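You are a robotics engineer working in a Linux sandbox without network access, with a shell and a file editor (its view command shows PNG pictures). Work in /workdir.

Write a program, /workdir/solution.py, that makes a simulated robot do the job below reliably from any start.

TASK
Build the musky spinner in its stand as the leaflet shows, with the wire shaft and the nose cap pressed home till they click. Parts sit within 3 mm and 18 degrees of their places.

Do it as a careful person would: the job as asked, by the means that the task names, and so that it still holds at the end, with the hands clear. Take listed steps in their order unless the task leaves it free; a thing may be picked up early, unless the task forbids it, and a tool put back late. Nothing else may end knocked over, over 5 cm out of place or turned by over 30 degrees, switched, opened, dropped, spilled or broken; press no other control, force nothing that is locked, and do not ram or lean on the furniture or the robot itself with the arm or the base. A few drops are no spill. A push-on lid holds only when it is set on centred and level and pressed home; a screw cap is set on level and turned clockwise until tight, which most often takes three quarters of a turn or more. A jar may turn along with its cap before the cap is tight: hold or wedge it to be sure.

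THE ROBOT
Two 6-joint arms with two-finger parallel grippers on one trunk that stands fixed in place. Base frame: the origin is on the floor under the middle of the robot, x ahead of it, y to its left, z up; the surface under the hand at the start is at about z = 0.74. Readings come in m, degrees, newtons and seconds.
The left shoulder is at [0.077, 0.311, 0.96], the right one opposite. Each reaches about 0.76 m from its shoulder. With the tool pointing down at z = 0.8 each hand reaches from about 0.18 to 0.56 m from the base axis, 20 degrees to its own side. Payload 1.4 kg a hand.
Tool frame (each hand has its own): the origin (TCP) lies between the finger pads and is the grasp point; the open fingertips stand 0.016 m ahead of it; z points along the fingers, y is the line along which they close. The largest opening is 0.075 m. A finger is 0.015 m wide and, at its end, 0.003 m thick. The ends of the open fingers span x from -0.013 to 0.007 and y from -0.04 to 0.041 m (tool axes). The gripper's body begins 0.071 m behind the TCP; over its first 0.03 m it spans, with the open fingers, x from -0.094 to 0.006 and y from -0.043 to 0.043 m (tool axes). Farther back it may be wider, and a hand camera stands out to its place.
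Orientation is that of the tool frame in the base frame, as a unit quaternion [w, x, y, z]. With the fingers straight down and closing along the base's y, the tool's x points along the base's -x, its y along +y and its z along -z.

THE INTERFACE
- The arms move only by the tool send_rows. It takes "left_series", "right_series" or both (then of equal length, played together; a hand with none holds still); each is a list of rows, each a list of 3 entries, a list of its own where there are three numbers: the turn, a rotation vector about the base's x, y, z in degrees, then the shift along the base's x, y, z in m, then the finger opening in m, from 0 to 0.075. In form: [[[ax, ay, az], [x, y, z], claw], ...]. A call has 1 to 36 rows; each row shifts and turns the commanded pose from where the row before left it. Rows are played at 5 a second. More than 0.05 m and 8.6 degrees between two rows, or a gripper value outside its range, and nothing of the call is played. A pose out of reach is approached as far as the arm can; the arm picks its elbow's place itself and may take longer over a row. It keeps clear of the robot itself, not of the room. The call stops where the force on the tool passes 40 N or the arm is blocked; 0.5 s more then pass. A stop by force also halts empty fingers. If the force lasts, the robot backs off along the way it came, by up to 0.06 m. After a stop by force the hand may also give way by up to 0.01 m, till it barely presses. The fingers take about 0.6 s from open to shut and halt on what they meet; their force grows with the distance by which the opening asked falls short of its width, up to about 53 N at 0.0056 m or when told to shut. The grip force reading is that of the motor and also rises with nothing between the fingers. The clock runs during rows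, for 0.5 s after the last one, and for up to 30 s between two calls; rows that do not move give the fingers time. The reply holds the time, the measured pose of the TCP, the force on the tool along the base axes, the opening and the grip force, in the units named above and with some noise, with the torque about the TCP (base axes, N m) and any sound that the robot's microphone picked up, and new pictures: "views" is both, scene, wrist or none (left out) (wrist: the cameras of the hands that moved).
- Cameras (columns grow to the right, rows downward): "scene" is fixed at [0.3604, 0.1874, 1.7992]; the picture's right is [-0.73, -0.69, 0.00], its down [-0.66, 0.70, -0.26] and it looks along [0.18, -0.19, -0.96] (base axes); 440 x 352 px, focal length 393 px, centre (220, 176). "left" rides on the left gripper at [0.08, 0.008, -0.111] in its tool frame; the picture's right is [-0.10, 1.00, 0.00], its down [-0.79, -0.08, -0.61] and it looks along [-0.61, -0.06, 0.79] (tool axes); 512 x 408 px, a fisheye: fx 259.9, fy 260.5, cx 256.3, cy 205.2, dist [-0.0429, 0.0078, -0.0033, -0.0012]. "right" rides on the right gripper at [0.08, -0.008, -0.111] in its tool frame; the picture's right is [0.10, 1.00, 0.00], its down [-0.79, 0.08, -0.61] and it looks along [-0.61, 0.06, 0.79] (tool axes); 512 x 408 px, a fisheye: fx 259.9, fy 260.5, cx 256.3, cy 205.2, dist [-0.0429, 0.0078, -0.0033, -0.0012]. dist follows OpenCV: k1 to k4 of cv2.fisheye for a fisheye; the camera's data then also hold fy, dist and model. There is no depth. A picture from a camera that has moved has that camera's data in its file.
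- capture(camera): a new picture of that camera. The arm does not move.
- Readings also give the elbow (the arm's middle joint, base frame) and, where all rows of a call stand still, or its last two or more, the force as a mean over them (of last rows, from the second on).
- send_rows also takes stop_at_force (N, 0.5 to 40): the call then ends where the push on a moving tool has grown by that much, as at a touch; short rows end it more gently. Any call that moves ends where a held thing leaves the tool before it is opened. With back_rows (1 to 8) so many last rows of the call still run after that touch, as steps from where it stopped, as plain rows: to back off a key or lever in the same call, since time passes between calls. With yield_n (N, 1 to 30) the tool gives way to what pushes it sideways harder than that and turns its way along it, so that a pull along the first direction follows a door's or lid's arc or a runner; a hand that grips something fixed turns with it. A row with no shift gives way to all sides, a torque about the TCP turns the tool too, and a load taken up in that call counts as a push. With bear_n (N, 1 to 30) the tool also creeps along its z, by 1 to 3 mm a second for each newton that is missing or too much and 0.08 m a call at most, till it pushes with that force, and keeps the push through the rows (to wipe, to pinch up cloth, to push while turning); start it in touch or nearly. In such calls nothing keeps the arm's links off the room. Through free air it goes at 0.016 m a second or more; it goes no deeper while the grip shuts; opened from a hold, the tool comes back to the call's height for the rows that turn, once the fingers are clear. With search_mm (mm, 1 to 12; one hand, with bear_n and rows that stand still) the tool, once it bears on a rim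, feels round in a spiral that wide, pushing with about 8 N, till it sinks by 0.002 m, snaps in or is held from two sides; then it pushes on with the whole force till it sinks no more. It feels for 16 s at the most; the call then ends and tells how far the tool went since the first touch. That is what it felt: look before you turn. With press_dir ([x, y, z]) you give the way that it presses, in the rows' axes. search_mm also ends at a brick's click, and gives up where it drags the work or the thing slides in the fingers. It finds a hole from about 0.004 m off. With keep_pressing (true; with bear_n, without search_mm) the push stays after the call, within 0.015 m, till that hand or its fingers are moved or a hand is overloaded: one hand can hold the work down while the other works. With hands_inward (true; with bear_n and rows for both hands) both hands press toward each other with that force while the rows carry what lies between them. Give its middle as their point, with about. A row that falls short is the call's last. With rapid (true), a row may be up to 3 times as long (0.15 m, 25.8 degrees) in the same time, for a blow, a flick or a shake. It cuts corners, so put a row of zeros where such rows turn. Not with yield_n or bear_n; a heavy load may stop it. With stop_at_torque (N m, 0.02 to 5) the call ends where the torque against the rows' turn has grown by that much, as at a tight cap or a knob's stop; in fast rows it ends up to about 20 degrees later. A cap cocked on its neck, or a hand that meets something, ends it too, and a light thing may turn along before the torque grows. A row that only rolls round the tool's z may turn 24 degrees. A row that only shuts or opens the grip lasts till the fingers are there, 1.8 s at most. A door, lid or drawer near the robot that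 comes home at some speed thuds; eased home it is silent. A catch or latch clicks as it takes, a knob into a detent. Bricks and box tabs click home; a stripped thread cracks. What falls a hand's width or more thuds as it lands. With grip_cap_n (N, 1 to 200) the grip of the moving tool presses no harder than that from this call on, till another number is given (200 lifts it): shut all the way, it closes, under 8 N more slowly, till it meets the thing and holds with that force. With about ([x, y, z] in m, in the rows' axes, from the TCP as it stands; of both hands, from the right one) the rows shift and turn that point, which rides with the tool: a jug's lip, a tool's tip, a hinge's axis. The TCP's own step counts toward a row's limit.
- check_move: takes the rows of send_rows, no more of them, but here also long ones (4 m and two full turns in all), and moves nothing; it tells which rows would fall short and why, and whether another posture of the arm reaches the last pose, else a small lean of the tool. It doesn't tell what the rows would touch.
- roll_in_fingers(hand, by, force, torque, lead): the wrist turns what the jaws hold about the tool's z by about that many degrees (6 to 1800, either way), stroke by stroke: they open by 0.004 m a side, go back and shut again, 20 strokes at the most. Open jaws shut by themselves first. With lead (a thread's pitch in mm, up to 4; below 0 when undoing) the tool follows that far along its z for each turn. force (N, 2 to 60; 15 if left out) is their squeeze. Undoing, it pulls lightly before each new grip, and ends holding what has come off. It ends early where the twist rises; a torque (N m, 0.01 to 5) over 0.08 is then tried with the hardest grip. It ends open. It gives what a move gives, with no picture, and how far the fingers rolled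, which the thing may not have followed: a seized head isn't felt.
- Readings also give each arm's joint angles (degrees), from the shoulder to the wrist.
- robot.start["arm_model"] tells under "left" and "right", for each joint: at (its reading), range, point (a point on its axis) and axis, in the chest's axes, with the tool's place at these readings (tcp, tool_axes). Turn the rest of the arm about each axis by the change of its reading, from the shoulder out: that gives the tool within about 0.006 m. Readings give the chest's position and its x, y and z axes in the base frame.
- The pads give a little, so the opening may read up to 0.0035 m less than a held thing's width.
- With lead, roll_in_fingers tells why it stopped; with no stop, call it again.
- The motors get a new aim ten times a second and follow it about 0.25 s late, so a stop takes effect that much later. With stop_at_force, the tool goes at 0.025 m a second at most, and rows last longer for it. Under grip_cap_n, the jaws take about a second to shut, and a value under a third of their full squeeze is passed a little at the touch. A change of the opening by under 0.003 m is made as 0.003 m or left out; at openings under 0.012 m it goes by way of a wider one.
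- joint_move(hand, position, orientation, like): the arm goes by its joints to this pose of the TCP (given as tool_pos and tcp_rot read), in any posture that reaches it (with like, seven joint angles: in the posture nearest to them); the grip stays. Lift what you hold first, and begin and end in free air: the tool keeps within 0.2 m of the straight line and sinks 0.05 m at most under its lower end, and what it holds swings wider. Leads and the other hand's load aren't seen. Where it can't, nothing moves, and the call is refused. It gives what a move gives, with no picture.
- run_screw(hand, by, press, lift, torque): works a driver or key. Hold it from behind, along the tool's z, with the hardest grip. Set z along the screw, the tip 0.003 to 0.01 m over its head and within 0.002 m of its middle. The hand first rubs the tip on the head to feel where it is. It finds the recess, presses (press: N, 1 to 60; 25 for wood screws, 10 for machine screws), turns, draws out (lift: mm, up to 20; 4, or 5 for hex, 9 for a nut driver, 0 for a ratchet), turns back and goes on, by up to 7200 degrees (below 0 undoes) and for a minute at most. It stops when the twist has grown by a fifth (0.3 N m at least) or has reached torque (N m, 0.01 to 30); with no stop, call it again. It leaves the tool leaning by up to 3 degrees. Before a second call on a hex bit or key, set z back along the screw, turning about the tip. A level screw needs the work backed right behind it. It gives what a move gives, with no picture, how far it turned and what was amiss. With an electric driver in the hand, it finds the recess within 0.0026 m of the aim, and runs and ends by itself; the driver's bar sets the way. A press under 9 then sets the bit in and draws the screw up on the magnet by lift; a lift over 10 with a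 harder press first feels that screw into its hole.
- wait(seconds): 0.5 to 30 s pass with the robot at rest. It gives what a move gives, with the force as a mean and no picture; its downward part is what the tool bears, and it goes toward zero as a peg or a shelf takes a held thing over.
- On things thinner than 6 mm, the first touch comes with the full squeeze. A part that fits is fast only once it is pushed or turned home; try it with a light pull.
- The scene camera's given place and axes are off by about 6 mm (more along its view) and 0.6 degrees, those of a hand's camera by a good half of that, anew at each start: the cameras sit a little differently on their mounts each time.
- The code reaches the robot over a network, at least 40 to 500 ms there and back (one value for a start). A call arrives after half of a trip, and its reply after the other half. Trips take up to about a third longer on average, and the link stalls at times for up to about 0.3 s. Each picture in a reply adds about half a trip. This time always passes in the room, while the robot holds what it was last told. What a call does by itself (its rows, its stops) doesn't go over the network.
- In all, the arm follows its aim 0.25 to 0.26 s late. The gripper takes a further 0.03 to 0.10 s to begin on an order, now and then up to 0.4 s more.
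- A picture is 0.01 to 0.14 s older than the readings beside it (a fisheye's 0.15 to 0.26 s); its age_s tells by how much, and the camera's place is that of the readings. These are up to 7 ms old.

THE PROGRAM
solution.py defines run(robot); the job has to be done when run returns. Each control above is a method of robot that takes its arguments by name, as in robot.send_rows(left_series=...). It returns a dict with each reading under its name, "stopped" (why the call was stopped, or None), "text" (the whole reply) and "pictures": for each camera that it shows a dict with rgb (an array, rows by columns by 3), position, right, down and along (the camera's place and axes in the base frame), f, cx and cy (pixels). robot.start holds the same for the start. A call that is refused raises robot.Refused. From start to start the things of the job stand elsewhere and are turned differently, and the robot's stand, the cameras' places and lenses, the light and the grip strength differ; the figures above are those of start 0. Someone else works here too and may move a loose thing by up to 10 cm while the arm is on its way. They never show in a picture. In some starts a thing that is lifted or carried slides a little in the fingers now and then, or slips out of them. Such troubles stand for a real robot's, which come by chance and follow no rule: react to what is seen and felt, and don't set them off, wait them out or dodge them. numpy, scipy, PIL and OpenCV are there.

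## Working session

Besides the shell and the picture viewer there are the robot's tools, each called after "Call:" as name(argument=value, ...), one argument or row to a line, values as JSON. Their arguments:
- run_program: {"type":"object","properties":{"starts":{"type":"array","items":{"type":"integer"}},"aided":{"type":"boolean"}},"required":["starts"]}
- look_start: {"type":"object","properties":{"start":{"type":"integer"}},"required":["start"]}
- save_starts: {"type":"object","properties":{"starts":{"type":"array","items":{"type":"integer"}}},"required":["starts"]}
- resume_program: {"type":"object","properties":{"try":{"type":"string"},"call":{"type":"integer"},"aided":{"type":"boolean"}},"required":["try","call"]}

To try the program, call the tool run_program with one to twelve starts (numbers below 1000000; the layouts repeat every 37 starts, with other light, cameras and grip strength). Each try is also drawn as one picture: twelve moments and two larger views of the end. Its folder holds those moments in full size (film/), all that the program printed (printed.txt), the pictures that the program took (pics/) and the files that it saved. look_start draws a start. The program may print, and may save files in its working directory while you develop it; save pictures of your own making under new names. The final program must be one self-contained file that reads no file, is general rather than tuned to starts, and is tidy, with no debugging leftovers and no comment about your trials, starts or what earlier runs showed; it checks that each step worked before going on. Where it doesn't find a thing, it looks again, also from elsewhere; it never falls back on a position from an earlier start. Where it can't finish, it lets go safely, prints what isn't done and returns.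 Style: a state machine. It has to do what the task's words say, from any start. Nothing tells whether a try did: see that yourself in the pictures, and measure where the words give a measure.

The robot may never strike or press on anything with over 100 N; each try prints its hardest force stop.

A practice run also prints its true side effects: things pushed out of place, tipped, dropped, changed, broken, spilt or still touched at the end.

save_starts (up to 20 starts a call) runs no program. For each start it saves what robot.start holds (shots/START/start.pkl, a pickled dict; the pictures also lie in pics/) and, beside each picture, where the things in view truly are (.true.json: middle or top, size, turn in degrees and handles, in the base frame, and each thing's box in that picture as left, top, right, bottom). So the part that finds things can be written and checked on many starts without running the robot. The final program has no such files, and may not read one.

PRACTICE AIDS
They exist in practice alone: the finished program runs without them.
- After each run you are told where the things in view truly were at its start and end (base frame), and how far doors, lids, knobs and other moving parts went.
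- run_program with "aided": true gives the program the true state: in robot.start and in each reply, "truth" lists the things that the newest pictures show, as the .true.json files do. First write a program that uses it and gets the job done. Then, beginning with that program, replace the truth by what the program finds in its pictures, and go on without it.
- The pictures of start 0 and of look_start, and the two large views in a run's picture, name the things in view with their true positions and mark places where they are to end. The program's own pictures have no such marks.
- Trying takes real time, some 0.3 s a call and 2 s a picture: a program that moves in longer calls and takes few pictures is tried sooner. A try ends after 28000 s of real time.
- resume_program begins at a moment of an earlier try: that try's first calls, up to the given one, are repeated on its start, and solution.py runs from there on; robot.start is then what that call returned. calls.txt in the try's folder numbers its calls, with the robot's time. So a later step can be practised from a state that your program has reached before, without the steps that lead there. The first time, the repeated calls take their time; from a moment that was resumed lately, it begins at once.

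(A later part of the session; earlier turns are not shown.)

```bash
cd /workdir && cat src/a_geom.py src/b_shapes.py
```

```text
"""Builds a musky spinner on its stand with two arms and their hand cameras."""
import contextlib
import copy
import functools
import heapq
import itertools
import math
import operator
import re

import cv2
import numpy as np
from scipy.spatial import ConvexHull, cKDTree
from scipy.spatial.transform import Rotation

cv2.setNumThreads(1)
MM = 1e-3
DEG = math.pi / 180
UP = np.array([0.0, 0.0, 1.0])
first = operator.itemgetter(0)


# ---------------------------------------------------------------- geometry

def unit(v):
    v = np.asarray(v, float)
    return v / (np.linalg.norm(v, axis=-1, keepdims=True) + 1e-12)


def cross(a, b):
    a, b = np.asarray(a, float), np.asarray(b, float)
    return a[..., [1, 2, 0]] * b[..., [2, 0, 1]] - a[..., [2, 0, 1]] * b[..., [1, 2, 0]]


def rot(v):
    """Rotation matrix of a rotation vector."""
    return cv2.Rodrigues(np.array(v, float))[0]


def rotvec(R):
    """Rotation vector of a rotation matrix."""
    v = 0.5 * np.array([R[2, 1] - R[1, 2], R[0, 2] - R[2, 0], R[1, 0] - R[0, 1]])
    s, c = math.sqrt(v @ v), 0.5 * (R[0, 0] + R[1, 1] + R[2, 2] - 1)
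    if c < -0.9:
        return Rotation.from_matrix(R).as_rotvec()
    return v * (math.atan2(s, c) / s) if s > 1e-9 else v


def pose(p=(0, 0, 0), R=None):
    T = np.eye(4)
    T[:3, 3] = p
    if R is not None:
        T[:3, :3] = R
    return T


def inverse(T):
    return pose(-T[:3, :3].T @ T[:3, 3], T[:3, :3].T)


def apply(T, X):
    return np.asarray(X, float) @ T[:3, :3].T + T[:3, 3]


def shifted(T, d):
    return pose(T[:3, 3] + d, T[:3, :3])


def backed(T, distance):
    """A tool's pose, drawn back along its fingers."""
    return shifted(T, -distance * T[:3, 2])


def nudged(T, d):
    """T shifted by d[:3] and turned about its own origin by d[3:], both in world axes."""
    return pose(T[:3, 3] + d[:3], rot(d[3:]) @ T[:3, :3])


def difference(A, B):
    """The nudge that takes pose B to pose A."""
    return np.concatenate([A[:3, 3] - B[:3, 3], rotvec(A[:3, :3] @ B[:3, :3].T)])


def yawed(angle):
    return rot([0, 0, angle])


def yaw_of(v):
    return math.atan2(v[1], v[0])


def wrap(angle, period=2 * math.pi):
    return (angle + period / 2) % period - period / 2


def angle_between(a, b):
    return math.acos(np.clip(unit(a) @ unit(b), -1, 1))


def turn_onto(a, b):
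    """The smallest rotation that takes direction a to direction b."""
    return rot(unit(cross(a, b)) * angle_between(a, b))


def tool_axes(heading, pitch, roll=0.0):
    """Fingers leaning from straight down toward the heading by the pitch; the camera is behind."""
    return yawed(heading) @ rot([0, -pitch, 0]) @ np.diag([-1.0, 1.0, -1.0]) @ yawed(roll)


class Chain:
    """Kinematics of one arm."""
    REST = np.radians([0, 0, 90, 0, 90, 0])
    LOW = np.radians([-140, -60, 20, -84, 6, -114])
    HIGH = np.radians([165, 114, 171, 84, 174, 114])

    def __init__(self, side):
        y = 0.3 * side
        self.side = side
        self.points = np.array([[.06, y, .96], [.08, y, .96], [.08, y, 1.224],
                                [.325, y, 1.284], [.399, y, 1.3235], [.4343, y, 1.284]])
        self.axes = np.array([[0, 0, -side], [0, 1, 0], [0, 1, 0],
                              [0, 1, 0], [0, 0, side], [-side, 0, 0]], float)
        self.tool = pose([.5654, y, 1.24], [[0, 0, 1], [0, 1, 0], [-1, 0, 0]])

    def links(self, q):
        """The tool's pose, a point on each joint's axis, and the axes."""
        R, t = np.eye(3), np.zeros(3)
        points, axes = np.empty((6, 3)), np.empty((6, 3))
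        for j in range(6):
            points[j], axes[j] = R @ self.points[j] + t, R @ self.axes[j]
            R = R @ rot(self.axes[j] * (q[j] - self.REST[j]))
            t = points[j] - R @ self.points[j]
        return pose(t, R) @ self.tool, points, axes

    def forward(self, q):
        return self.links(q)[0]

    def jacobian(self, q):
        T, points, axes = self.links(q)
        return T, np.vstack([cross(axes, T[:3, 3] - points).T, axes.T])

    def bearing(self, p):
        """Heading from the shoulder to a point."""
        return yaw_of(np.asarray(p)[:2] - self.points[0, :2])

    def strain(self, q):
        """A cost that grows as the joints near the ends of their ranges."""
        return float((((2 * q - self.LOW - self.HIGH) / (self.HIGH - self.LOW)) ** 4).sum())

    def solve(self, T, q=None, slack=0.0):
        """Joint angles that put the tool at T, or None."""
        if q is None:
            q = np.array([-self.side * self.bearing(T[:3, 3]), .5, 1.6, .6, 1.57, 0])
        weight = np.array([1, 1, 1, .2, .2, .2])
        last = np.inf
        for step in range(40):
            now, J = self.jacobian(q)
            error, J = difference(T, now) * weight, J * weight[:, None]
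            size = math.sqrt(error @ error)
            if size < 1e-5:
                return q
            if step > 8 and size > 0.97 * last:
                break
            last = size
            d = np.linalg.solve(J.T @ J + 1e-5 * np.eye(6), J.T @ error)
            q = np.clip(q + d * min(1, 0.5 / np.abs(d).max()), self.LOW - slack, self.HIGH + slack)
        return None


# ---------------------------------------------------------------- shapes (sizes in mm)

class Piece:
    """A convex solid given by points on it, or a wire or an edge given by points along it.

    A piece without a colour only hides others. zone tells which points of its outline can be trusted."""

    def __init__(self, points, colour, kind='solid', zone=None):
        self.points = np.asarray(points, float) * MM
        self.colour, self.kind, self.zone = colour, kind, zone

    def skin(self):
        """Points a few millimetres apart all over the piece."""
        if self.kind != 'solid':
            return self.points
        step = np.clip(np.ptp(self.points, axis=0).max() / 8, 3 * MM, 12 * MM)
        cloud = []
        for a, b, c in self.points[ConvexHull(self.points).simplices]:
            n = int(2 * max(np.linalg.norm(b - a), np.linalg.norm(c - a), np.linalg.norm(c - b)) / step) + 1
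            cloud += [a + (b - a) * i / n + (c - a) * j / n for i in range(n + 1) for j in range(n + 1 - i)]
        cloud = np.array(cloud)
        cloud = cloud[np.argsort(-np.linalg.norm(cloud - cloud.mean(0), axis=1))]
        return cloud[np.unique(np.floor(cloud / step), axis=0, return_index=True)[1]]

    def faces(self):
        return np.unique(ConvexHull(self.points).equations.round(5), axis=0)

    def placed(self, T):
        return Piece(apply(T, self.points) / MM, self.colour, self.kind)

    def distance(self, X):
        """A lower bound of the distances of points from this solid."""
        return (self.faces[:, :3] @ X.T + self.faces[:, 3:]).max(0)

    def meets(self, eye, rays):
        """How far each ray from the eye goes before it meets this solid; infinite where it misses."""
        slope = rays @ self.faces[:, :3].T + 1e-12
        t = -(self.faces[:, :3] @ eye + self.faces[:, 3]) / slope
        enter, leave = np.where(slope < 0, t, 0).max(1), np.where(slope > 0, t, np.inf).min(1)
        return np.where(enter < leave, enter, np.inf)


def gap_to(solids, X):
    return min(solid.distance(X).min() for solid in solids)


def turned(profile, colour, at=(0, 0), sides=24):
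    """A solid of revolution about z; the profile lists (radius, height)."""
    a = np.arange(sides) * 2 * math.pi / sides
    grow = 2 / (1 + math.cos(math.pi / sides))
    rings = [np.column_stack([at[0] + grow * r * np.cos(a), at[1] + grow * r * np.sin(a), np.full(sides, z)])
             for r, z in profile]
    return Piece(np.vstack(rings), colour)


def box(x, y, z, colour):
    return Piece(list(itertools.product(x, y, z)), colour)


def near_tips(X):
    return X[:, 2] > -0.028


FINGER = [[(7, .2, 13.7), (-4.5, 0, 13.7), (7, 2.7, 13.7), (-4.4, 2.7, 13.7)],
          [(7.1, .3, -9.4), (-24.9, .6, -9.4), (6.4, 7.1, -9.4), (-24.7, 7.1, -9.4)],
          [(7.1, 2, -40), (-52.6, 2.8, -40), (7.5, 17.2, -40), (-52, 17.2, -40)],
          [(7.5, 1, -68), (-80, 1, -68), (7.5, 30, -68), (-80, 30, -68), (7.5, 28, -54), (-60, 28, -54)]]
FINGER_PIECES = [Piece(a + b, None) for a, b in zip(FINGER, FINGER[1:])]
PALM = box((-94, 8), (-46, 46), (-102, -63), None)
HAND_PIECES = [PALM, box((-78, -10), (-34, 34), (-145, -102), None), box((-10, 80), (-13, 13), (-126, -110), None)]
ROBOT = [box((-200, 160), (-170, 170), (500, 1030), None), box((-200, 170), (-400, 400), (500, 890), None),
         *(turned([(68, 890), (68, 1030)], None, (60, y), 12) for y in (300, -300))]
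LIMB, WIDE = 56 * MM, 75 * MM
PAD = np.array([2.0, 0.0, 8.2]) * MM


def gripper(opening):
    """The fingers and the palm in the tool's frame."""
    pieces = [PALM]
    for side, (k, piece) in itertools.product((1, -1), enumerate(FINGER_PIECES)):
        points = (piece.points + [0, opening / 2, 0]) * [1, side, 1] / MM
        pieces.append(Piece(points, 'black' if k < 2 else None, zone=near_tips))
    return pieces


def bead(colour):
    return [turned([(r, 6 + side * z) for r, z in ((3.8, 6), (5.6, 4), (6.5, 2), (6.8, 0)) for side in (1, -1)],
                   colour)]


def twin_spoon(length, width, colour):
    """A hub with its foot at the origin and two blades that hang from it in the xz plane."""
    pieces = [turned([(5.4, 0), (6, .6), (6, 15.4), (5.4, 16)], 'steel')]
    a, flare = np.arange(32)[:, None] * math.pi / 16, 34.2 * DEG
    for side in (1, -1):
        along = np.array([side * math.sin(flare), 0, -math.cos(flare)])
        normal = np.array([side * math.cos(flare), 0, math.sin(flare)])
        rim = np.cos(a) * along * length / 2 + np.sin(a) * [0, width / 2, 0]
        middle = np.array([side * 8.1, 0, 2.2]) + along * length / 2
        pieces.append(Piece(np.vstack([middle + rim, middle + .7 * rim + .8 * normal,
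                                       middle + .7 * rim - .8 * normal]), colour))
    return pieces


class Design:
    """What is known of a part before it is seen. Its origin is at its foot, z along its bore.

    pinch: the height at which it is gripped, and its width there. seat: its place in the kit, if it has one.
    rests: its tilts at rest, in degrees. leans: the angles between the fingers and its bore that suit it best."""

    def __init__(self, name, pieces, height, pinch, seat=None, rests=(0, 90), leans=(42, 50, 34, 58), weight=0.0):
        self.name, self.pieces, self.rests, self.weight = name, pieces, rests, weight
        self.height, self.pinch_height, self.width = height * MM, pinch[0] * MM, pinch[1] * MM
        self.seat = None if seat is None else np.array(seat) * MM
        self.leans = leans + tuple(a for a in (66, 74, 82, 90, 25, 100, 12, 110, 0) if a not in leans)
        self.bladed, self.tiny = 'spoon' in name, 'bead' in name
        self.colour = pieces[self.bladed].colour
        self.mark = np.vstack([piece.points for piece in pieces if piece.colour == self.colour])
        self.points = np.vstack([piece.points for piece in pieces])
        self.small = np.ptp(self.points, axis=0).max() < 30 * MM


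WIRE_LENGTH = 201 * MM
STAND = Design('stand', [turned([(11.8, 16), (11.8, 61.3), (11.1, 62)], 'brass'),
                         turned([(54.4, 0), (54.4, 15), (53.4, 16)], 'black', sides=48)], 62, (50, 24),
               rests=(0,), leans=(30, 20, 40, 48), weight=8.5)
SHAFT = Design('wire shaft', [turned([(7.6, 0), (7.6, 10.5), (6.6, 11.5)], 'red'),
                              turned([(3.4, -12), (3.4, 0)], 'steel'), turned([(3.4, -18.5), (3.4, -12)], None),
                              Piece([(0, 0, z) for z in np.linspace(14, WIRE_LENGTH / MM, 48)], 'steel', 'wire')],
               11.5, (9.5, 16), (90, 125, 24.5), rests=(88,), leans=(58, 62, 55))
SKIRT = Design('skirt', [turned([(14.5, 0), (16.6, 3), (15.4, 15), (12, 27), (7.6, 38)], 'orange'),
                         turned([(7, 38), (7, 47.3), (6.3, 48)], 'black')],
               48, (45.5, 14), rests=(0, 100), leans=(57, 50, 42, 34))
BULLET = Design('bullet weight', [turned([(7.2, 0), (7.8, 1), (7.8, 9), (7.3, 14), (6.2, 18), (4.3, 22)], 'purple')],
                22, (10.5, 16), (-90, 130, 14), leans=(57, 50, 42, 34))
BODY = Design('brass body', [turned([(4.1, 0), (5.6, 4), (6.7, 9), (7, 18), (6.6, 22), (4.9, 26)], 'brass')],
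              26, (15, 14), (-70, 200, 14))
FIRST_RED = Design('first red bead', bead('red'), 12, (6.5, 14), (-100, -130, 14), leans=(50, 42, 34))
SECOND_RED = Design('second red bead', bead('red'), 12, (6.5, 14), (-30, -200, 14))
GREEN = Design('green bead', bead('green'), 12, (6.5, 14), (-100, -200, 14))
WHITE = Design('white bead', bead('white'), 12, (6.5, 14), (-30, -130, 14))
LARGE_SPOON = Design('large twin spoon', twin_spoon(46.3, 32.4, 'brass'), 16, (12, 12), rests=(0, 110))
SMALL_SPOON = Design('small twin spoon', twin_spoon(34.1, 24.6, 'silver'), 16, (12, 12), rests=(104, 0))
NOSE = Design('nose cap', [turned([(6, 0), (6.7, .7), (6.9, 13.3), (4.2, 18.2)], 'black'),
                           turned([(3, 18.2), (4.5, 22), (2, 26)], None, sides=8)], 26, (10.5, 14), (-10, 140, 14))
PRESSED = (SHAFT, NOSE)
LEAFLET = [SHAFT, SKIRT, BULLET, FIRST_RED, BODY, GREEN, LARGE_SPOON, WHITE, SECOND_RED, SMALL_SPOON, NOSE]

# The kit's board gives the frame of the work: its top's middle is the origin, x leads away from the robot.
BOARD = np.array([170, 280]) * MM
TABLE = -9 * MM
RIM = np.array([(-169.8, -279.7, -.9), (169.2, -279.7, -.9), (169.2, 279.8, -.9), (-169.8, 279.8, -.9)]) * MM
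PEGS = ([turned([(4.3, .6), (4.3, 14)], 'wood', d.seat[:2] / MM) for d in LEAFLET[2:] if d.seat is not None]
        + [turned([(4.3, .6), (4.3, 38)], 'wood', (100, -100)), turned([(4.3, .6), (4.3, 45.2)], 'wood', (90, -210)),
           turned([(7.4, 0), (7.4, 7.5)], 'wood', (95, 223)), box((73, 107), (108, 142), (0, 24.5), 'wood')])
LABEL = np.array([(-165.4, -80.3, .2), (-150.7, -80.3, .2), (-150.7, 80.3, .2), (-165.4, 80.3, .2)]) * MM
FIELD = np.array([(-185, -292, -9), (225, -292, -9), (225, 292, -9), (-185, 292, -9)]) * MM
# Room left for what stands beside and behind the board.
KEEP_OUT = [box((-200, 200), (297, 700), (-20, 75), None), box((-200, 200), (325, 700), (-20, 130), None),
            box((-160, 160), (-700, -298), (-20, 56), None), box((240, 600), (-400, 400), (-20, 300), None)]


def ground(X):
    """The height of the board or the table under points."""
    return np.where((np.abs(np.asarray(X)[..., :2]) < BOARD).all(-1), 0.0, TABLE)


def board_edges(eye):
    """The edges of the board's label, and those of the board that show against the table from there."""
    def sides(corners):
        return list(zip(corners, np.roll(corners, -1, 0)))

    rim = [(a, b) for a, b in sides(RIM) if (eye - a) @ cross(b - a, UP) < 0]
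    return [Piece(np.linspace(a, b, 22)[1:-1] / MM, 'board', 'edge') for a, b in rim + sides(LABEL)]
```

```bash
cd /workdir && cat src/c_vision.py
```

```text
# ---------------------------------------------------------------- fitting shapes to pictures

class Frame:
    """A pose that a fit may change. spread: how far, as shifts and turns in the given axes."""

    def __init__(self, T, spread=(0,) * 6, axes=None):
        self.T = np.array(T, float)
        self.loosen(spread, axes)

    def loosen(self, spread, axes=None):
        self.prior = self.T.copy()
        basis = np.kron(np.eye(2), np.eye(3) if axes is None else axes) * np.asarray(spread, float)
        self.basis = basis[:, np.asarray(spread) > 0]
        self.x = np.zeros(self.basis.shape[1])
        self.information = np.eye(len(self.x))
        return self

    def step(self, dx):
        self.x = self.x + dx
        self.T = nudged(self.prior, self.basis @ self.x)

    @property
    def p(self):
        return self.T[:3, 3]


class Body(Frame):
    """A rigid thing made of convex pieces."""

    def __init__(self, pieces, T, spread=(0,) * 6, axes=None, weight=1.0):
        super().__init__(T, spread, axes)
        self.pieces, self.weight = pieces, weight


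class View(Frame):
    """A fisheye picture and the pose of its camera."""

    def __init__(self, picture, T, spread=(0,) * 6):
        super().__init__(T, spread)
        self.focal = np.array([picture['f'], picture.get('fy', picture['f'])], float)
        self.centre = np.array([picture['cx'], picture['cy']], float)
        self.lens = picture['dist']
        rgb = np.asarray(picture['rgb'], np.float32)
        rgb = rgb * (100 / np.percentile(rgb[::4, ::4].mean(2), 75))
        self.image = cv2.GaussianBlur(rgb, (0, 0), 0.6)
        self.height, self.width = rgb.shape[:2]
        step = np.linalg.norm(self.image[40:-40:3, 92:-90:3] - self.image[40:-40:3, 90:-92:3], axis=2)
        self.grain = max(1.0, float(np.median(step)))
        self.own = []
        self.tensor = None

    def bend(self, angle):
        a, k = np.minimum(angle, 1.3) ** 2, self.lens
        return 1 + a * (k[0] + a * (k[1] + a * (k[2] + a * k[3])))

    def pixels(self, Y):
        """Pixels of points given in the camera's frame."""
        r = np.hypot(Y[..., 0], Y[..., 1]) + 1e-12
        angle = np.arctan2(r, Y[..., 2])
        return Y[..., :2] * (angle * self.bend(angle) / r)[..., None] * self.focal + self.centre

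    def project(self, X):
        return self.pixels((np.asarray(X, float) - self.p) @ self.T[:3, :3])

    def trace(self, corners):
        """The whole pixels along a closed figure with these corners."""
        X = np.vstack([np.linspace(a, b, 25) for a, b in zip(corners, np.roll(corners, -1, 0))])
        return np.round(self.project(X)).astype(np.int32)

    def directions(self, uv):
        """Directions of pixels in the camera's frame."""
        x = (np.asarray(uv, float) - self.centre) / self.focal
        r = np.hypot(x[..., 0], x[..., 1]) + 1e-12
        angle = r
        for _ in range(6):
            angle = r / self.bend(angle)
        return np.concatenate([x * (np.sin(angle) / r)[..., None], np.cos(angle)[..., None]], -1)

    def rays(self, uv):
        return self.directions(uv) @ self.T[:3, :3].T

    def inside(self, uv, margin=3):
        d = uv - self.centre
        return ((uv[..., 0] > margin) & (uv[..., 0] < self.width - 1 - margin)
                & (uv[..., 1] > margin) & (uv[..., 1] < self.height - 1 - margin)
                & (np.hypot(d[..., 0], d[..., 1]) < 0.96 * self.focal[0] - margin))

    def sample(self, uv, image=None):
        image = self.image if image is None else image
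        grid = np.asarray(uv, np.float32)
        flat = grid.reshape(-1, grid.shape[-2], 2)
        out = cv2.remap(image, flat, None, cv2.INTER_LINEAR, borderMode=cv2.BORDER_REPLICATE)
        return out.reshape(grid.shape[:-1] + image.shape[2:])

    def own_outlines(self):
        found = [Outline(self, body, piece, 8.0) for body in self.own for piece in body.pieces]
        return [o for o in found if len(o.X)]

    def edge_support(self, uv, normal):
        """From 0 to 1: how clearly the picture has an edge with that normal at these pixels."""
        if self.tensor is None:
            gx, gy = (cv2.Sobel(self.image, cv2.CV_32F, i, 1 - i, scale=0.25) for i in (1, 0))
            self.tensor = np.dstack([(gx * gx).sum(2), (gx * gy).sum(2), (gy * gy).sum(2)])
        J = self.sample(uv, self.tensor)
        nx, ny = normal[..., 0], normal[..., 1]
        across = J[..., 0] * nx * nx + 2 * J[..., 1] * nx * ny + J[..., 2] * ny * ny
        strength = np.sqrt(np.maximum(0, across - 2 * (J[..., 0] + J[..., 2] - across)))
        return strength / (strength + 5 * self.grain)


class Outline:
    """Points along the silhouette of one piece in one view."""

    def __init__(self, view, body, piece, spacing):
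        self.body, self.piece = body, piece
        M = inverse(view.T) @ body.T
        Y = apply(M, piece.points)
        middle = Y.mean(0)
        self.X = np.zeros((0, 3))
        if Y[:, 2].max() < 0.01:
            return
        if piece.kind == 'solid':
            along = unit(middle)
            side = unit(cross(along, [0.3, 1.0, 0.1]))
            flat = Y @ np.array([side, cross(along, side)]).T / np.maximum(Y @ along, 1e-3)[:, None]
            order = cv2.convexHull(flat.astype(np.float32), returnPoints=False)[:, 0]
            order = np.append(order, order[0])
        else:
            order = np.arange(len(Y))
        corners, rays = piece.points[order], unit(Y[order])
        length = np.append(0, np.cumsum(np.linalg.norm(np.diff(rays, axis=0), axis=1))) * view.focal[0]
        count = int(np.clip(length[-1] / spacing, 6, 120))
        s = (np.arange(2 * count + 1) / (2 * count)) * length[-1]
        X = np.column_stack([np.interp(s, length, corners[:, i]) for i in range(3)])
        Y = apply(M, X)
        uv = view.pixels(Y)
        tangent = unit(uv[2::2] - uv[:-2:2])
        self.polygon, self.X, self.uv = uv.astype(np.float32), X[1::2], uv[1::2]
        self.low, self.high = uv.min(0), uv.max(0)
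        self.depth, self.camera = np.linalg.norm(Y[1::2], axis=1), inverse(M)
        self.normal = np.column_stack([tangent[:, 1], -tangent[:, 0]])
        self.usable = view.inside(self.uv) & (piece.kind == 'solid' or Y[1::2, 2] > 0.01)
        if piece.zone is not None:
            self.usable &= piece.zone(self.X)

    def meets(self, rays):
        """How far rays, given in the camera's frame, go before they meet the piece."""
        return self.piece.meets(self.camera[:3, 3], rays @ self.camera[:3, :3].T)


def outlines(view, bodies, spacing=2.5):
    """The silhouettes of the bodies, with the hidden stretches marked as not usable."""
    found = [Outline(view, body, piece, spacing) for body in bodies + view.own for piece in body.pieces]
    found = [o for o in found if len(o.X) and view.inside(o.uv, -30).any()]
    solids = [o for o in found if o.piece.kind == 'solid']
    low, high = np.array([o.low for o in solids]) - 4, np.array([o.high for o in solids]) + 4
    for o in found:
        o.usable &= o.body.weight > 0 and o.piece.colour is not None
        if not solids or not o.usable.any():
            continue
        gap = (3.5 if o.piece.kind == 'wire' else 1.6) * o.normal
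        rays = view.directions(np.stack([o.uv + gap, o.uv - gap])).reshape(-1, 3)
        for k in np.flatnonzero(((low < o.high) & (high > o.low)).all(1)):
            if solids[k] is not o:
                outside, inside = solids[k].meets(rays).reshape(2, -1)
                if solids[k].piece.colour == o.piece.colour:
                    o.usable &= np.isinf(outside)
                o.usable &= np.minimum(outside, inside) > o.depth - 1 * MM
    return [o for o in found if o.usable.any()]


def ridge_profile(profile):
    """How much each sample differs from both its neighbours 3 pixels away (samples every half pixel)."""
    before, after = profile[:, 6:-6] - profile[:, :-12], profile[:, 6:-6] - profile[:, 12:]
    return np.maximum(0, np.linalg.norm(before + after, axis=2) - np.linalg.norm(before - after, axis=2)) / 2


def find_edges(view, o, reach):
    """For each usable point of an outline: the offset of the nearest clear edge, and its strength."""
    uv, normal = o.uv[o.usable], o.normal[o.usable]
    pad = 3.0 if o.piece.kind == 'wire' else 0.75
    s = np.arange(-reach - 0.5 - pad, reach + 0.51 + pad, 0.5)
    points = uv[:, None] + normal[:, None] * s[:, None]
    along = 0.7 * normal[:, None, ::-1] * [1, -1]
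    profile = (view.sample(points + along) + view.sample(points - along)) / 2
    if o.piece.kind == 'wire':
        strength, s = ridge_profile(profile), s[6:-6]
    else:
        strength, s = np.linalg.norm(profile[:, 3:] - profile[:, :-3], axis=2), s[:-3] + 0.75
    a, b, c = strength[:, :-2], strength[:, 1:-1], strength[:, 2:]
    score = ((b >= a) & (b > c)) * b / (b + 6 * view.grain) * np.exp(-0.5 * (s[1:-1] / (0.8 * reach)) ** 2)
    rows, best = np.arange(len(uv)), score.argmax(1)
    a, b, c = a[rows, best], b[rows, best], c[rows, best]
    offset = s[1:-1][best] + 0.25 * (a - c) / np.minimum(a - 2 * b + c, -1e-6)
    clear = (score[rows, best] > 0) * np.clip(b / view.grain / 2.5 - 0.6, 0, 1)
    return np.clip(offset, -reach - 1, reach + 1), clear


def fit(views, bodies, reaches=(5, 3, 2, 1.5)):
    """Moves the loose views and bodies till the silhouettes lie on the pictures' edges.

    Sets body.seen: for each view, the numbers of outline points that are in sight and that match."""
    frames = [f for f in views + bodies + [b for v in views for b in v.own] if len(f.x)]
    ends = np.cumsum([0] + [len(f.x) for f in frames])
    slot = {id(f): slice(a, b) for f, a, b in zip(frames, ends, ends[1:])}
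    for reach in reaches:
        planes = []
        for view in views:
            for o in outlines(view, bodies):
                offset, clear = find_edges(view, o, reach)
                normal = o.normal[o.usable]
                uv = o.uv[o.usable] + normal * offset[:, None]
                plane = unit(cross(view.directions(uv), view.directions(uv + normal[:, ::-1] * [1, -1])))
                planes.append((view, o.body, o.X[o.usable], plane, clear))
        scale = max(0.45, 0.3 * reach)
        for _ in range(3):
            H = np.eye(ends[-1])
            g = np.concatenate([f.x for f in frames] + [[]])
            for body in bodies + [b for v in views for b in v.own]:
                body.seen = np.zeros((len(views), 2))
            for view, body, X, plane, clear in planes:
                W = apply(body.T, X)
                arm = W - view.p
                slope = plane @ view.T[:3, :3].T * (view.focal[0] / np.linalg.norm(arm, axis=1))[:, None]
                miss = (slope * arm).sum(1)
                body.seen[views.index(view)] += len(X), (clear * (np.abs(miss) < 1)).sum()
                weight = body.weight * clear / (1 + (miss / scale) ** 2) ** 2 / (2 * scale) ** 2
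                J = np.zeros((len(X), ends[-1]))
                if len(body.x):
                    J[:, slot[id(body)]] = np.hstack([slope, cross(W - body.p, slope)]) @ body.basis
                if len(view.x):
                    J[:, slot[id(view)]] = -np.hstack([slope, cross(arm, slope)]) @ view.basis
                H += J.T @ (J * weight[:, None])
                g += J.T @ (weight * miss)
            if not frames:
                return
            dx = -np.linalg.solve(H, g)
            for f in frames:
                f.step(dx[slot[id(f)]])
    covariance = np.linalg.inv(H)
    for f in frames:
        f.information = np.linalg.inv(covariance[slot[id(f)], slot[id(f)]])


def match(body, view=slice(None)):
    """The share of a fitted body's visible outline that lies on edges."""
    total, good = body.seen[view].reshape(-1, 2).sum(0)
    return good / max(total, 12)


def best_shift(view, bodies, reach, others=()):
    """The picture shift, up to the reach in pixels, that best lays the bodies' outlines on edges."""
    found = [o for o in outlines(view, list(bodies) + list(others), 3.5) if o.body in bodies
             and o.piece.kind != 'wire']
    if not found:
        return np.zeros(2), 0.0
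    uv = np.vstack([o.uv[o.usable] for o in found])
    normal = np.vstack([o.normal[o.usable] for o in found])
    steps = np.arange(-round(reach), round(reach) + 1)
    shifts = np.array(list(itertools.product(steps, steps)), float)
    score = view.edge_support(uv + shifts[:, None], normal).mean(1)
    best = np.argmax(score * (1 - 0.15 * (shifts ** 2).sum(1) / reach ** 2))
    return shifts[best], float(score[best])


def slide(view, frame, bodies, point, reach, others=()):
    """Coarse fit: moves the frame, a body or the view, so that the bodies round the point meet the picture."""
    shift, score = best_shift(view, bodies, reach, others)
    ray = view.rays(view.project(point) + shift)
    across = np.eye(3) - np.outer(ray, ray)
    J = across @ np.hstack([np.eye(3), cross(np.eye(3), point - frame.p).T]) @ frame.basis
    wanted = across @ (point - view.p)
    frame.step(np.linalg.lstsq(J, wanted if frame is view else -wanted, rcond=1e-3)[0])
    return score


def sweep(views, body, offsets, others=()):
    """For each offset of the body: how well its outlines lie on the edges of the views."""
    total, count = np.zeros(len(offsets)), np.full(len(offsets), 15.0)
    for view in views:
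        found = [o for o in outlines(view, [body] + list(others), 4.0) if o.body is body]
        if found:
            X = apply(body.T, np.vstack([o.X[o.usable] for o in found]))
            uv = view.project(X + np.asarray(offsets)[:, None])
            seen = view.inside(uv)
            total += (view.edge_support(uv, np.vstack([o.normal[o.usable] for o in found])) * seen).sum(1)
            count += seen.sum(1)
    return total / count


def support(view, body, others):
    """From 0 to 1: how well the visible outline of a body lies on the edges of a view."""
    found = [o for o in outlines(view, [body] + others, 1.5) if o.body is body]
    edges = [view.edge_support(o.uv[o.usable], o.normal[o.usable]) for o in found]
    return sum(e.sum() for e in edges) / (8 + sum(len(e) for e in edges))


def grid(reach, step):
    """Level offsets out to the reach."""
    s = np.arange(-round(reach / step), round(reach / step) + 1) * step
    return np.array([(x, y, 0.0) for x in s for y in s if math.hypot(x, y) <= reach + 1e-9])


def sphere(count):
    """Directions spread evenly all round."""
    k = np.arange(count)
    z, a = 1 - (2 * k + 1) / count, k * math.pi * (3 - math.sqrt(5))
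    return np.column_stack([np.sqrt(1 - z * z) * np.cos(a), np.sqrt(1 - z * z) * np.sin(a), z])


def bore_evidence(view, centre, radius, axes, others):
    """For each direction of a bead's bore: how well the small hole on top and the funnel below explain dark spots."""
    normals = sphere(1200)
    facing = normals @ unit(view.p - centre)
    X = centre + radius * normals
    seen = (facing > 0.4) & view.inside(view.project(X))
    rays = unit(apply(inverse(view.T), X))
    for o in (Outline(view, body, piece, 8.0) for body in others + view.own for piece in body.pieces):
        if len(o.X) and o.piece.kind == 'solid':
            seen &= o.meets(rays) > np.linalg.norm(centre - view.p) - radius
    if seen.sum() < 100:
        return np.zeros(len(axes))
    normals, facing = normals[seen], facing[seen]
    light = np.log(view.sample(view.project(X[seen])).max(1) + 5)
    terms = np.column_stack([np.ones(len(normals))] + [normals[:, i] * normals[:, j] for i in range(3) for j in range(i + 1)]
                            + list(normals.T))
    weight = facing
    for _ in range(6):
        dark = terms @ np.linalg.lstsq(terms * weight[:, None], light * weight, rcond=1e-3)[0] - light
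        weight = facing / (1 + (dark / 0.06) ** 2)
    along = axes @ normals.T
    spots = (along > math.cos(15 * DEG)) | (along < -math.cos(27 * DEG))
    return spots @ (facing * (np.clip(dark, 0, 0.25) - 0.06))
```

```bash
cd /workdir && cat src/d_hand.py
```

```text
# ---------------------------------------------------------------- one arm

class Trouble(Exception):
    """A step did not work out; the state machine decides what to try next."""


class NoWay(Trouble):
    """An arm has no clear way to where it should go, or has fallen short of it."""


class Hand:
    """An arm with its gripper and camera. Poses are true ones, in the frame of the board."""
    # Errors between readings and truth: joint zeros, place of the shoulder, tool, sag, gear play.
    USUAL = np.concatenate([np.zeros(10), [-0.7 * DEG], np.zeros(7), np.radians([.04, .05, .25, -.11, -.03, -.035])])
    SPREAD = np.concatenate([np.radians([4, 1, 1, 3, 3, 3]), [.04, .04, .003], np.radians([.5, .5, .01]),
                             [.0007] * 3, np.radians([.15] * 3), np.radians([.02, .03, .15, .03, .02, .02])])
    PLAY = 0.125 * DEG
    FRICTION = np.radians([.1, .24, .14, .14, .06, .05])
    STIFFNESS = np.array([80.0, 80.0, 80.0, 10.0, 10.0, 10.0])

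    def __init__(self, robot, name):
        self.robot, self.name = robot, name
        self.side = 1 if name == 'left' else -1
        self.chain = Chain(self.side)
        self.origin = np.zeros(3)
        self.errors, self.drift = self.USUAL.copy(), pose()
        self.q, self.play = None, np.zeros(6)
        self.load, self.way = np.zeros(6), np.zeros(6)
        self.read(robot.start)
        self.aim, self.claw = self.q.copy(), WIDE
        self.mount = inverse(self.chain.forward(self.q)) @ self.camera_as_read(robot.start['pictures'][name])
        self.held, self.burden, self.clicked = None, 0.0, False

    @staticmethod
    def camera_as_read(picture):
        U, _, V = np.linalg.svd(np.array([picture['right'], picture['down'], picture['along']], float).T)
        return pose(picture['position'], U @ V)

    def read(self, reply):
        """Takes the joint angles from a reply, sharpened by the finer readings of the tool's pose."""
        w, x, y, z = reply[self.name + '_tcp_rot']
        tool = pose(reply[self.name + '_tool_pos'], Rotation.from_quat([x, y, z, w]).as_matrix())
        q = np.radians(np.delete(reply[self.name + '_joint angles'], 2))
        T, J = self.chain.jacobian(q)
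        weight = np.repeat([5.0, 0.7], 3)
        q = q + np.linalg.lstsq(np.vstack([J * weight[:, None], np.eye(6)]),
                                np.append(difference(tool, T) * weight, np.zeros(6)), rcond=None)[0]
        self.pass_through(q)
        self.opening = reply[self.name + '_opening']
        self.force = np.array(reply[self.name + '_wrist_force'])

    def pass_through(self, q):
        if self.q is not None:
            self.play = np.clip(self.play + (q - self.q) / self.PLAY, -1, 1)
        self.q = q

    # -- from readings to truth and back

    def bent(self, q, play, errors):
        """The true joint angles at these readings."""
        T, points, axes = self.chain.links(q)
        masses = np.array([1.5, 1.0, 0.45, 0.4, 0.6])
        centres = np.vstack([(points[1:5] + points[2:]) / 2, apply(T, [-0.04, 0, -0.09])])
        outward = cross(axes[1], UP)
        torque = [9.81 * masses[j - 1:] @ ((centres[j - 1:] - points[j]) @ outward) for j in (1, 2, 3)]
        true = q + errors[:6]
        true[1:4] += errors[18:21] * torque
        true[[0, 4, 5]] += errors[21:] * play[[0, 4, 5]]
        return true

    def base(self, errors):
        shoulder = self.chain.points[0]
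        return self.drift @ nudged(pose(shoulder - self.origin), errors[6:12]) @ pose(-shoulder)

    def tool_at(self, q, play=None, errors=None):
        errors = self.errors if errors is None else errors
        true = self.bent(q, self.play if play is None else play, errors)
        return self.base(errors) @ self.chain.forward(true) @ nudged(pose(), errors[12:18])

    @property
    def T(self):
        return self.tool_at(self.q)

    @property
    def pads(self):
        return apply(self.T, PAD)

    @property
    def shoulder(self):
        return apply(self.base(self.errors), self.chain.points[0])

    def bearing(self, point):
        return yaw_of(point - self.shoulder)

    def span(self, points):
        """The level distance of points from the shoulder."""
        return np.linalg.norm((points - self.shoulder)[..., :2], axis=-1)

    def solve(self, T, near=None, slack=0.0):
        """The readings at which the tool is truly at T, or None."""
        goal = inverse(self.base(self.errors)) @ T @ inverse(nudged(pose(), self.errors[12:18]))
        true = self.chain.solve(goal, None if near is None else near + self.errors[:6], slack)
        if true is None:
            return None
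        q = true - self.errors[:6]
        q = q + true - self.bent(q, self.play, self.errors)
        room = 3 * DEG + slack
        return q if ((q > Chain.LOW - room) & (q < Chain.HIGH + room)).all() else None

    def calibrate(self, misses, rounds=3):
        """Fits the errors so that misses(errors), in standard deviations, become small."""
        for _ in range(rounds):
            r = misses(self.errors)
            J = np.array([misses(self.errors + 1e-3 * d) - r for d in np.diag(self.SPREAD)]).T / 1e-3
            x, dx = (self.errors - self.USUAL) / self.SPREAD, np.zeros(len(self.SPREAD))
            for k in range(5):
                w = 1 / (1 + ((r + J @ dx) / 2.5) ** 2) if k else np.ones(len(r))
                dx = -np.linalg.solve(J.T @ (J * w[:, None]) + np.eye(len(x)), J.T @ (w * r) + x)
            self.errors = self.errors + dx * self.SPREAD

    # -- moving

    def give(self, force, q):
        """How far the joints' aims have to lead for the pads to exert this force."""
        T, J = self.chain.jacobian(q + self.errors[:6])
        return J.T @ np.append(force, cross(T[:3, :3] @ PAD, force)) / self.STIFFNESS

    def lead(self, q):
        """How far the aims lead the joints there, for their load, their friction and what the hand carries."""
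        return self.load + self.way * self.FRICTION + self.give(self.burden * UP, q)

    def rows(self, aims):
        poses = [self.chain.forward(q) for q in [self.aim] + list(aims)]
        places = np.round([T[:3, 3] - poses[0][:3, 3] for T in poses], 4)
        return [[np.degrees(difference(b, a)[3:]).tolist(), step.tolist(), float(self.claw)]
                for a, b, step in zip(poses, poses[1:], np.diff(places, axis=0))]

    def play_rows(self, aims, hold=0, picture=False, opening=None, **options):
        """Leads the joints' aims through these angles, a row each, and reads where the arm has got to.

        hold: so many still rows follow; more where the arm is stretched, as it is slow to settle there.
        opening: the fingers go to it in those."""
        rows, hold = self.rows(aims), max(hold, 3 * picture)
        if opening not in (None, self.claw):
            self.claw, hold = opening, 6
        if len(aims) and aims[-1][2] < 50 * DEG:
            hold += 9
        rows += [[[0, 0, 0], [0, 0, 0], float(self.claw)]] * hold
        lag = self.lead(self.q) - self.way * self.FRICTION
        for aim in aims[:-2]:
            self.pass_through(np.clip(self.q, aim - lag - self.FRICTION, aim - lag + self.FRICTION))
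        for k in range(0, len(rows), 36):
            views = 'wrist' if picture and k + 36 >= len(rows) else 'none'
            try:
                reply = self.robot.send_rows(**{self.name + '_series': rows[k:k + 36]}, views=views, **options)
            except self.robot.Refused as refusal:
                reply = dict(self.robot.wait(seconds=0.5), stopped=str(refusal))
            self.clicked |= re.search('heard:.*(snap|click)', reply['text']) is not None
            if reply['stopped'] or 'out of reach' in reply['text']:
                self.read(self.robot.wait(seconds=0.5))
                self.aim, self.load = self.q, -self.give(self.burden * UP, self.q)
                raise Trouble(reply['stopped']) if reply['stopped'] else NoWay(f'the {self.name} arm falls short')
        self.read(reply)
        self.aim = aims[-1] if len(aims) else self.aim
        return reply

    def drive(self, path, free=True, **options):
        """Makes the joints follow a path. free: the tool touches nothing, so where they end tells their load."""
        start, aims = self.q, []
        for last, q in zip([start] + path, path):
            self.way = np.clip(self.way + (q - last) / (0.25 * DEG), -1, 1)
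            aims.append(q + self.lead(q))
        reply = self.play_rows(aims, **options)
        if free:
            trust = 0.9 if np.abs(self.q - start).max() > 5 * DEG else 0.55
            self.load = self.load + trust * (self.aim - self.q - self.lead(self.q))
            if np.abs(self.load).max() > 3 * DEG and not self.burden:
                self.aim, self.load = self.q + self.way * self.FRICTION, np.zeros(6)
        return reply

    def bear(self, weight):
        """Takes up a weight that rests in the fingers, or gives it back to its support, without moving it."""
        change, self.burden = self.give((weight - self.burden) * UP, self.q), weight
        if change.any():
            self.play_rows([self.aim + change * share for share in np.linspace(0.1, 1, 10)], hold=2)

    def follow(self, corners, speed=0.03, **options):
        """Goes through joint angles on straight lines of the joints, easing in and out of each."""
        path, last = [], self.q
        for q in corners:
            mid = self.chain.forward((last + q) / 2)
            span = np.abs(difference(self.chain.forward(q), mid)) + np.abs(difference(mid, self.chain.forward(last)))
            n = math.ceil(max(np.linalg.norm(span[:3]) / speed, np.linalg.norm(span[3:]) / (5 * DEG),
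                              np.abs(q - last).max() / (6 * DEG), 0.5) + 1)
            s = np.arange(1, n + 1) / n
            path += [last + (q - last) * t for t in s - 0.25 * np.sin(2 * math.pi * s) / (2 * math.pi)]
            last = q
        return self.drive(path, **options)

    def line(self, T, step):
        """Joint angles along the straight way of the tool to T."""
        start = self.T
        d = difference(T, start)
        n = math.ceil(max(np.linalg.norm(d[:3]) / step, np.linalg.norm(d[3:]) / (3 * DEG), 1e-3))
        path = [self.q]
        for k in range(1, n + 1):
            path.append(self.solve(nudged(start, d * k / n), path[-1], slack=3 * DEG))
            if path[-1] is None:
                raise Trouble(f'the {self.name} arm cannot reach')
        return path[1:]

    def glide(self, T, step=0.006, **options):
        return self.drive(self.line(T, step), **options)

    def settle(self, T, within=1 * MM, tries=3):
        """Goes to T, and corrects till the pads are that near to their place."""
        for _ in range(tries):
            self.glide(T, 0.003)
            if np.linalg.norm(self.pads - apply(T, PAD)) < within:
                break

    def sway(self, shifts):
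        """Leads the aim through shifts from where it is, and tells where the pads are then."""
        rest, J = self.aim, self.chain.jacobian(self.aim)[1]
        self.play_rows([rest + np.linalg.solve(J, np.append(d, [0, 0, 0])) for d in shifts], hold=2)
        return self.pads

    def stir(self, radius):
        """Leads the aim twice round a level circle, and back to its middle."""
        self.sway([yawed(k * 50 * DEG) @ [radius, 0, 0] for k in range(15)] + [np.zeros(3)])

    def strength(self, q):
        """How hard the pads can push down from these joint angles before the aims come too near the robot."""
        push, hull = self.give(-UP, q), self.hull(self.opening)
        for force in range(32, 8, -2):
            aim = q + force * push
            if (np.clip(aim, Chain.LOW, Chain.HIGH) == aim).all() and gap_to(
                    ROBOT, apply(self.chain.forward(aim), hull)) > 4 * MM:
                return force
        return 8

    def stroke(self, T, force):
        """From resting at T, pushes straight down with a force and eases off again; tells the force reached."""
        q = self.line(T, 1.0)[-1]
        rest, push = q + self.lead(q), self.give(-UP, q)
        aims = [rest + f * push for f in range(0, force + 1, 4)]
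        verdict = self.robot.check_move(**{self.name + '_series': self.rows(aims + [aims[-1] + push])})
        short = re.search(r'fall short: row (\d+)', verdict['text'])
        aims = aims[:max(1, int(short[1]) - 2)] if short else aims
        self.play_rows(aims + aims[::-1], hold=1)
        return 4 * (len(aims) - 1)

    def grip(self, opening, force=200, **options):
        self.claw = float(np.clip(opening, 0, WIDE))
        return self.play_rows([], hold=3, grip_cap_n=force, **options)

    # -- seeing

    def view(self, reply=None):
        """The hand camera's picture from a reply, or a new one, at the pose that the readings give."""
        if reply is None or self.name not in reply['pictures']:
            reply = self.robot.capture(camera=self.name)
        view = View(reply['pictures'][self.name], self.T @ self.mount)
        view.hand, view.q, view.play, view.tool = self, self.q, self.play, self.T
        view.own = [Body(gripper(self.opening), self.T, weight=0)]
        return view

    def find_mount(self):
        """Places the camera on the gripper by the outlines of the open fingers."""
        picture, fits = self.robot.capture(camera=self.name)['pictures'][self.name], []
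        for nearer in np.arange(-12, 13, 3) * MM:
            view = View(picture, backed(self.mount, -nearer), [3 * MM] * 3 + [0.25 * DEG] * 3)
            fingers = Body(gripper(self.opening), pose())
            slide(view, view, [fingers], np.zeros(3), 18)
            fit([view], [fingers], (6, 4, 3))
            view.prior, view.x = self.mount, np.linalg.solve(view.basis, difference(view.T, self.mount))
            fit([view], [fingers], (3, 2, 1.5))
            fits.append((match(fingers), view.T))
        quality, mount = max(fits, key=first)
        if quality > 0.8:
            self.mount = mount
        return quality > 0.8

    # -- room

    def bones(self, q):
        """The joints of the arm from the shoulder to the gripper, and the tool's pose."""
        T, points, _ = self.chain.links(q + self.errors[:6])
        base = self.base(self.errors)
        return apply(base, points[1:]), base @ T

    def camera_box(self):
        return apply(self.mount, [0, 0, -0.01])

    def hull(self, opening):
        """Points on the gripper and its camera, in the tool's frame."""
        finger = np.vstack([p.skin for p in FINGER_PIECES]) + [0, opening / 2, 0]
        ball = self.camera_box() + 0.018 * unit([d for d in itertools.product((-1, 0, 1), repeat=3) if any(d)])
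        return np.vstack([finger, finger * [1, -1, 1], ball] + [p.skin for p in HAND_PIECES])

    def cloud(self, q=None, opening=None):
        """Points on the whole arm, for the other one to keep clear of."""
        joints, T = self.bones(self.q if q is None else q)
        spine = np.vstack([np.linspace(a, b, 7) for a, b in zip(joints, joints[1:])])
        flesh = spine[:, None] + LIMB * np.vstack([np.eye(3), -np.eye(3)])
        return np.vstack([flesh.reshape(-1, 3), apply(T, self.hull(self.opening if opening is None else opening))])


class Room:
    """Distances between one arm and a cloud of points, the ground and what stands round the board."""
    LEVERS = np.array([.55, .55, .45, .27, .2, .14])

    def __init__(self, hand, points, opening, cargo=None, floor=-1.0):
        self.hand, self.points, self.opening, self.cargo, self.floor = hand, points, opening, cargo, floor
        self.hull, self.to_robot = hand.hull(opening), inverse(hand.base(hand.errors))

    def of_tool(self, T, ease=0.0):
        """ease: so much is added to the distances of the fingertips, which are placed more exactly."""
        local = apply(inverse(T), self.points)
        local = local[(np.abs(local - [0, 0, -0.06]) < [0.14, 0.11, 0.125]).all(1)]
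        gaps = [0.05]
        if len(local):
            folded = np.column_stack([local[:, 0], np.abs(local[:, 1]) - self.opening / 2, local[:, 2]])
            gaps += [piece.distance(folded).min() + ease * share for piece, share in zip(FINGER_PIECES, (1, 1, 0.5))]
            gaps += [piece.distance(local).min() for piece in HAND_PIECES]
            gaps.append(np.linalg.norm(local - self.hand.camera_box(), axis=1).min() - 0.018)
        X = apply(T, self.hull) + UP * ease * (self.hull[:, 2:] > -0.012)
        if self.cargo is not None:
            load = apply(T, self.cargo)
            near = self.points[((self.points > load.min(0) - 0.03) & (self.points < load.max(0) + 0.03)).all(1)]
            if len(near):
                gaps.append(cKDTree(load).query(near)[0].min() - 2 * MM)
            X = np.vstack([X, load])
        gaps.append((X[:, 2] - np.maximum(ground(X), self.floor)).min())
        return min(gaps + [gap_to(KEEP_OUT, X), gap_to(ROBOT, apply(self.to_robot, X))])

    def of_arm(self, q, ease=0.0):
        joints, T = self.hand.bones(q)
        as_read = apply(self.hand.chain.forward(q), self.hull)
        gap = min(self.of_tool(T, ease), joints[:, 2].min() - 0.05, gap_to(ROBOT, as_read))
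        high = self.points[self.points[:, 2] > joints[:, 2].min() - 0.1]
        if len(high):
            for a, b in zip(joints, joints[1:]):
                t = np.clip((high - a) @ (b - a) / ((b - a) @ (b - a)), 0, 1)
                gap = min(gap, np.linalg.norm(high - a - t[:, None] * (b - a), axis=1).min() - LIMB)
        return gap

    def passable(self, a, b, margins, most):
        """Whether the straight line of the joints from a to b keeps clear; the margins hold at its ends."""
        length = np.abs(b - a) @ self.LEVERS
        s = 0.0
        while s < length:
            needed = min(most, margins[0] + 4 * most * s, margins[1] + 4 * most * (length - s))
            gap = self.of_arm(a + (b - a) * s / length)
            if gap < needed:
                return False
            s += max(gap, 0.012)
        return True

    def route(self, goal, thorough=False):
        """Corners of a clear way of the joints to the goal, with as wide a berth as can be had; or None."""
        hand = self.hand
        nodes = [hand.q, goal]
        for q, (up, back) in itertools.product(nodes[:2], ((.04, 0), (.1, 0), (0, .06), (.06, .1), (.16, .12))):
            T = hand.tool_at(q)
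            nodes.append(hand.solve(shifted(T, up * UP - back * unit((T[:3, 3] - hand.shoulder) * [1, 1, 0])), q))
        nodes += [hand.solve(backed(hand.tool_at(q), 0.07), q) for q in nodes[:2]]
        for swing, posture in itertools.product((-15, 10, 35), ((-5, 105, 45), (15, 70, 20), (-25, 110, 40))):
            nodes.append(np.radians([swing, *posture, 90, 0]))
        way = self.shortest(nodes, 0.022) or self.shortest(nodes, 0.01)
        if way is None and thorough:
            scatter = np.random.default_rng(0).normal(size=(40, 6)) * np.linspace(0.01, 0.06, 40)[:, None]
            nodes += [np.clip(q + d / self.LEVERS, Chain.LOW, Chain.HIGH) for q in nodes[:2] for d in scatter]
            way = self.shortest(nodes, 0.008)
        return way

    def shortest(self, nodes, most):
        """The shortest way from the first node to the second that keeps that far from things where it can."""
        nodes = [q for q in nodes if q is not None]
        margins = [self.of_arm(q) - 2 * MM for q in nodes]

        def length(a, b):
            return np.linalg.norm((nodes[a] - nodes[b]) * self.LEVERS)

        queue, done = [(0.0, 0.0, [0])], set()
        while queue:
            _, cost, way = heapq.heappop(queue)
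            here = way[-1]
            if here in done or (len(way) > 1 and not self.passable(
                    nodes[way[-2]], nodes[here], (margins[way[-2]], margins[here]), most)):
                continue
            if here == 1:
                return [nodes[k] for k in way[1:]]
            done.add(here)
            for k in range(1, len(nodes)):
                if k not in done and (k == 1 or margins[k] > most / 2):
                    further = cost + length(here, k) + 0.03
                    heapq.heappush(queue, (further + length(k, 1), further, way + [k]))
        return None
```

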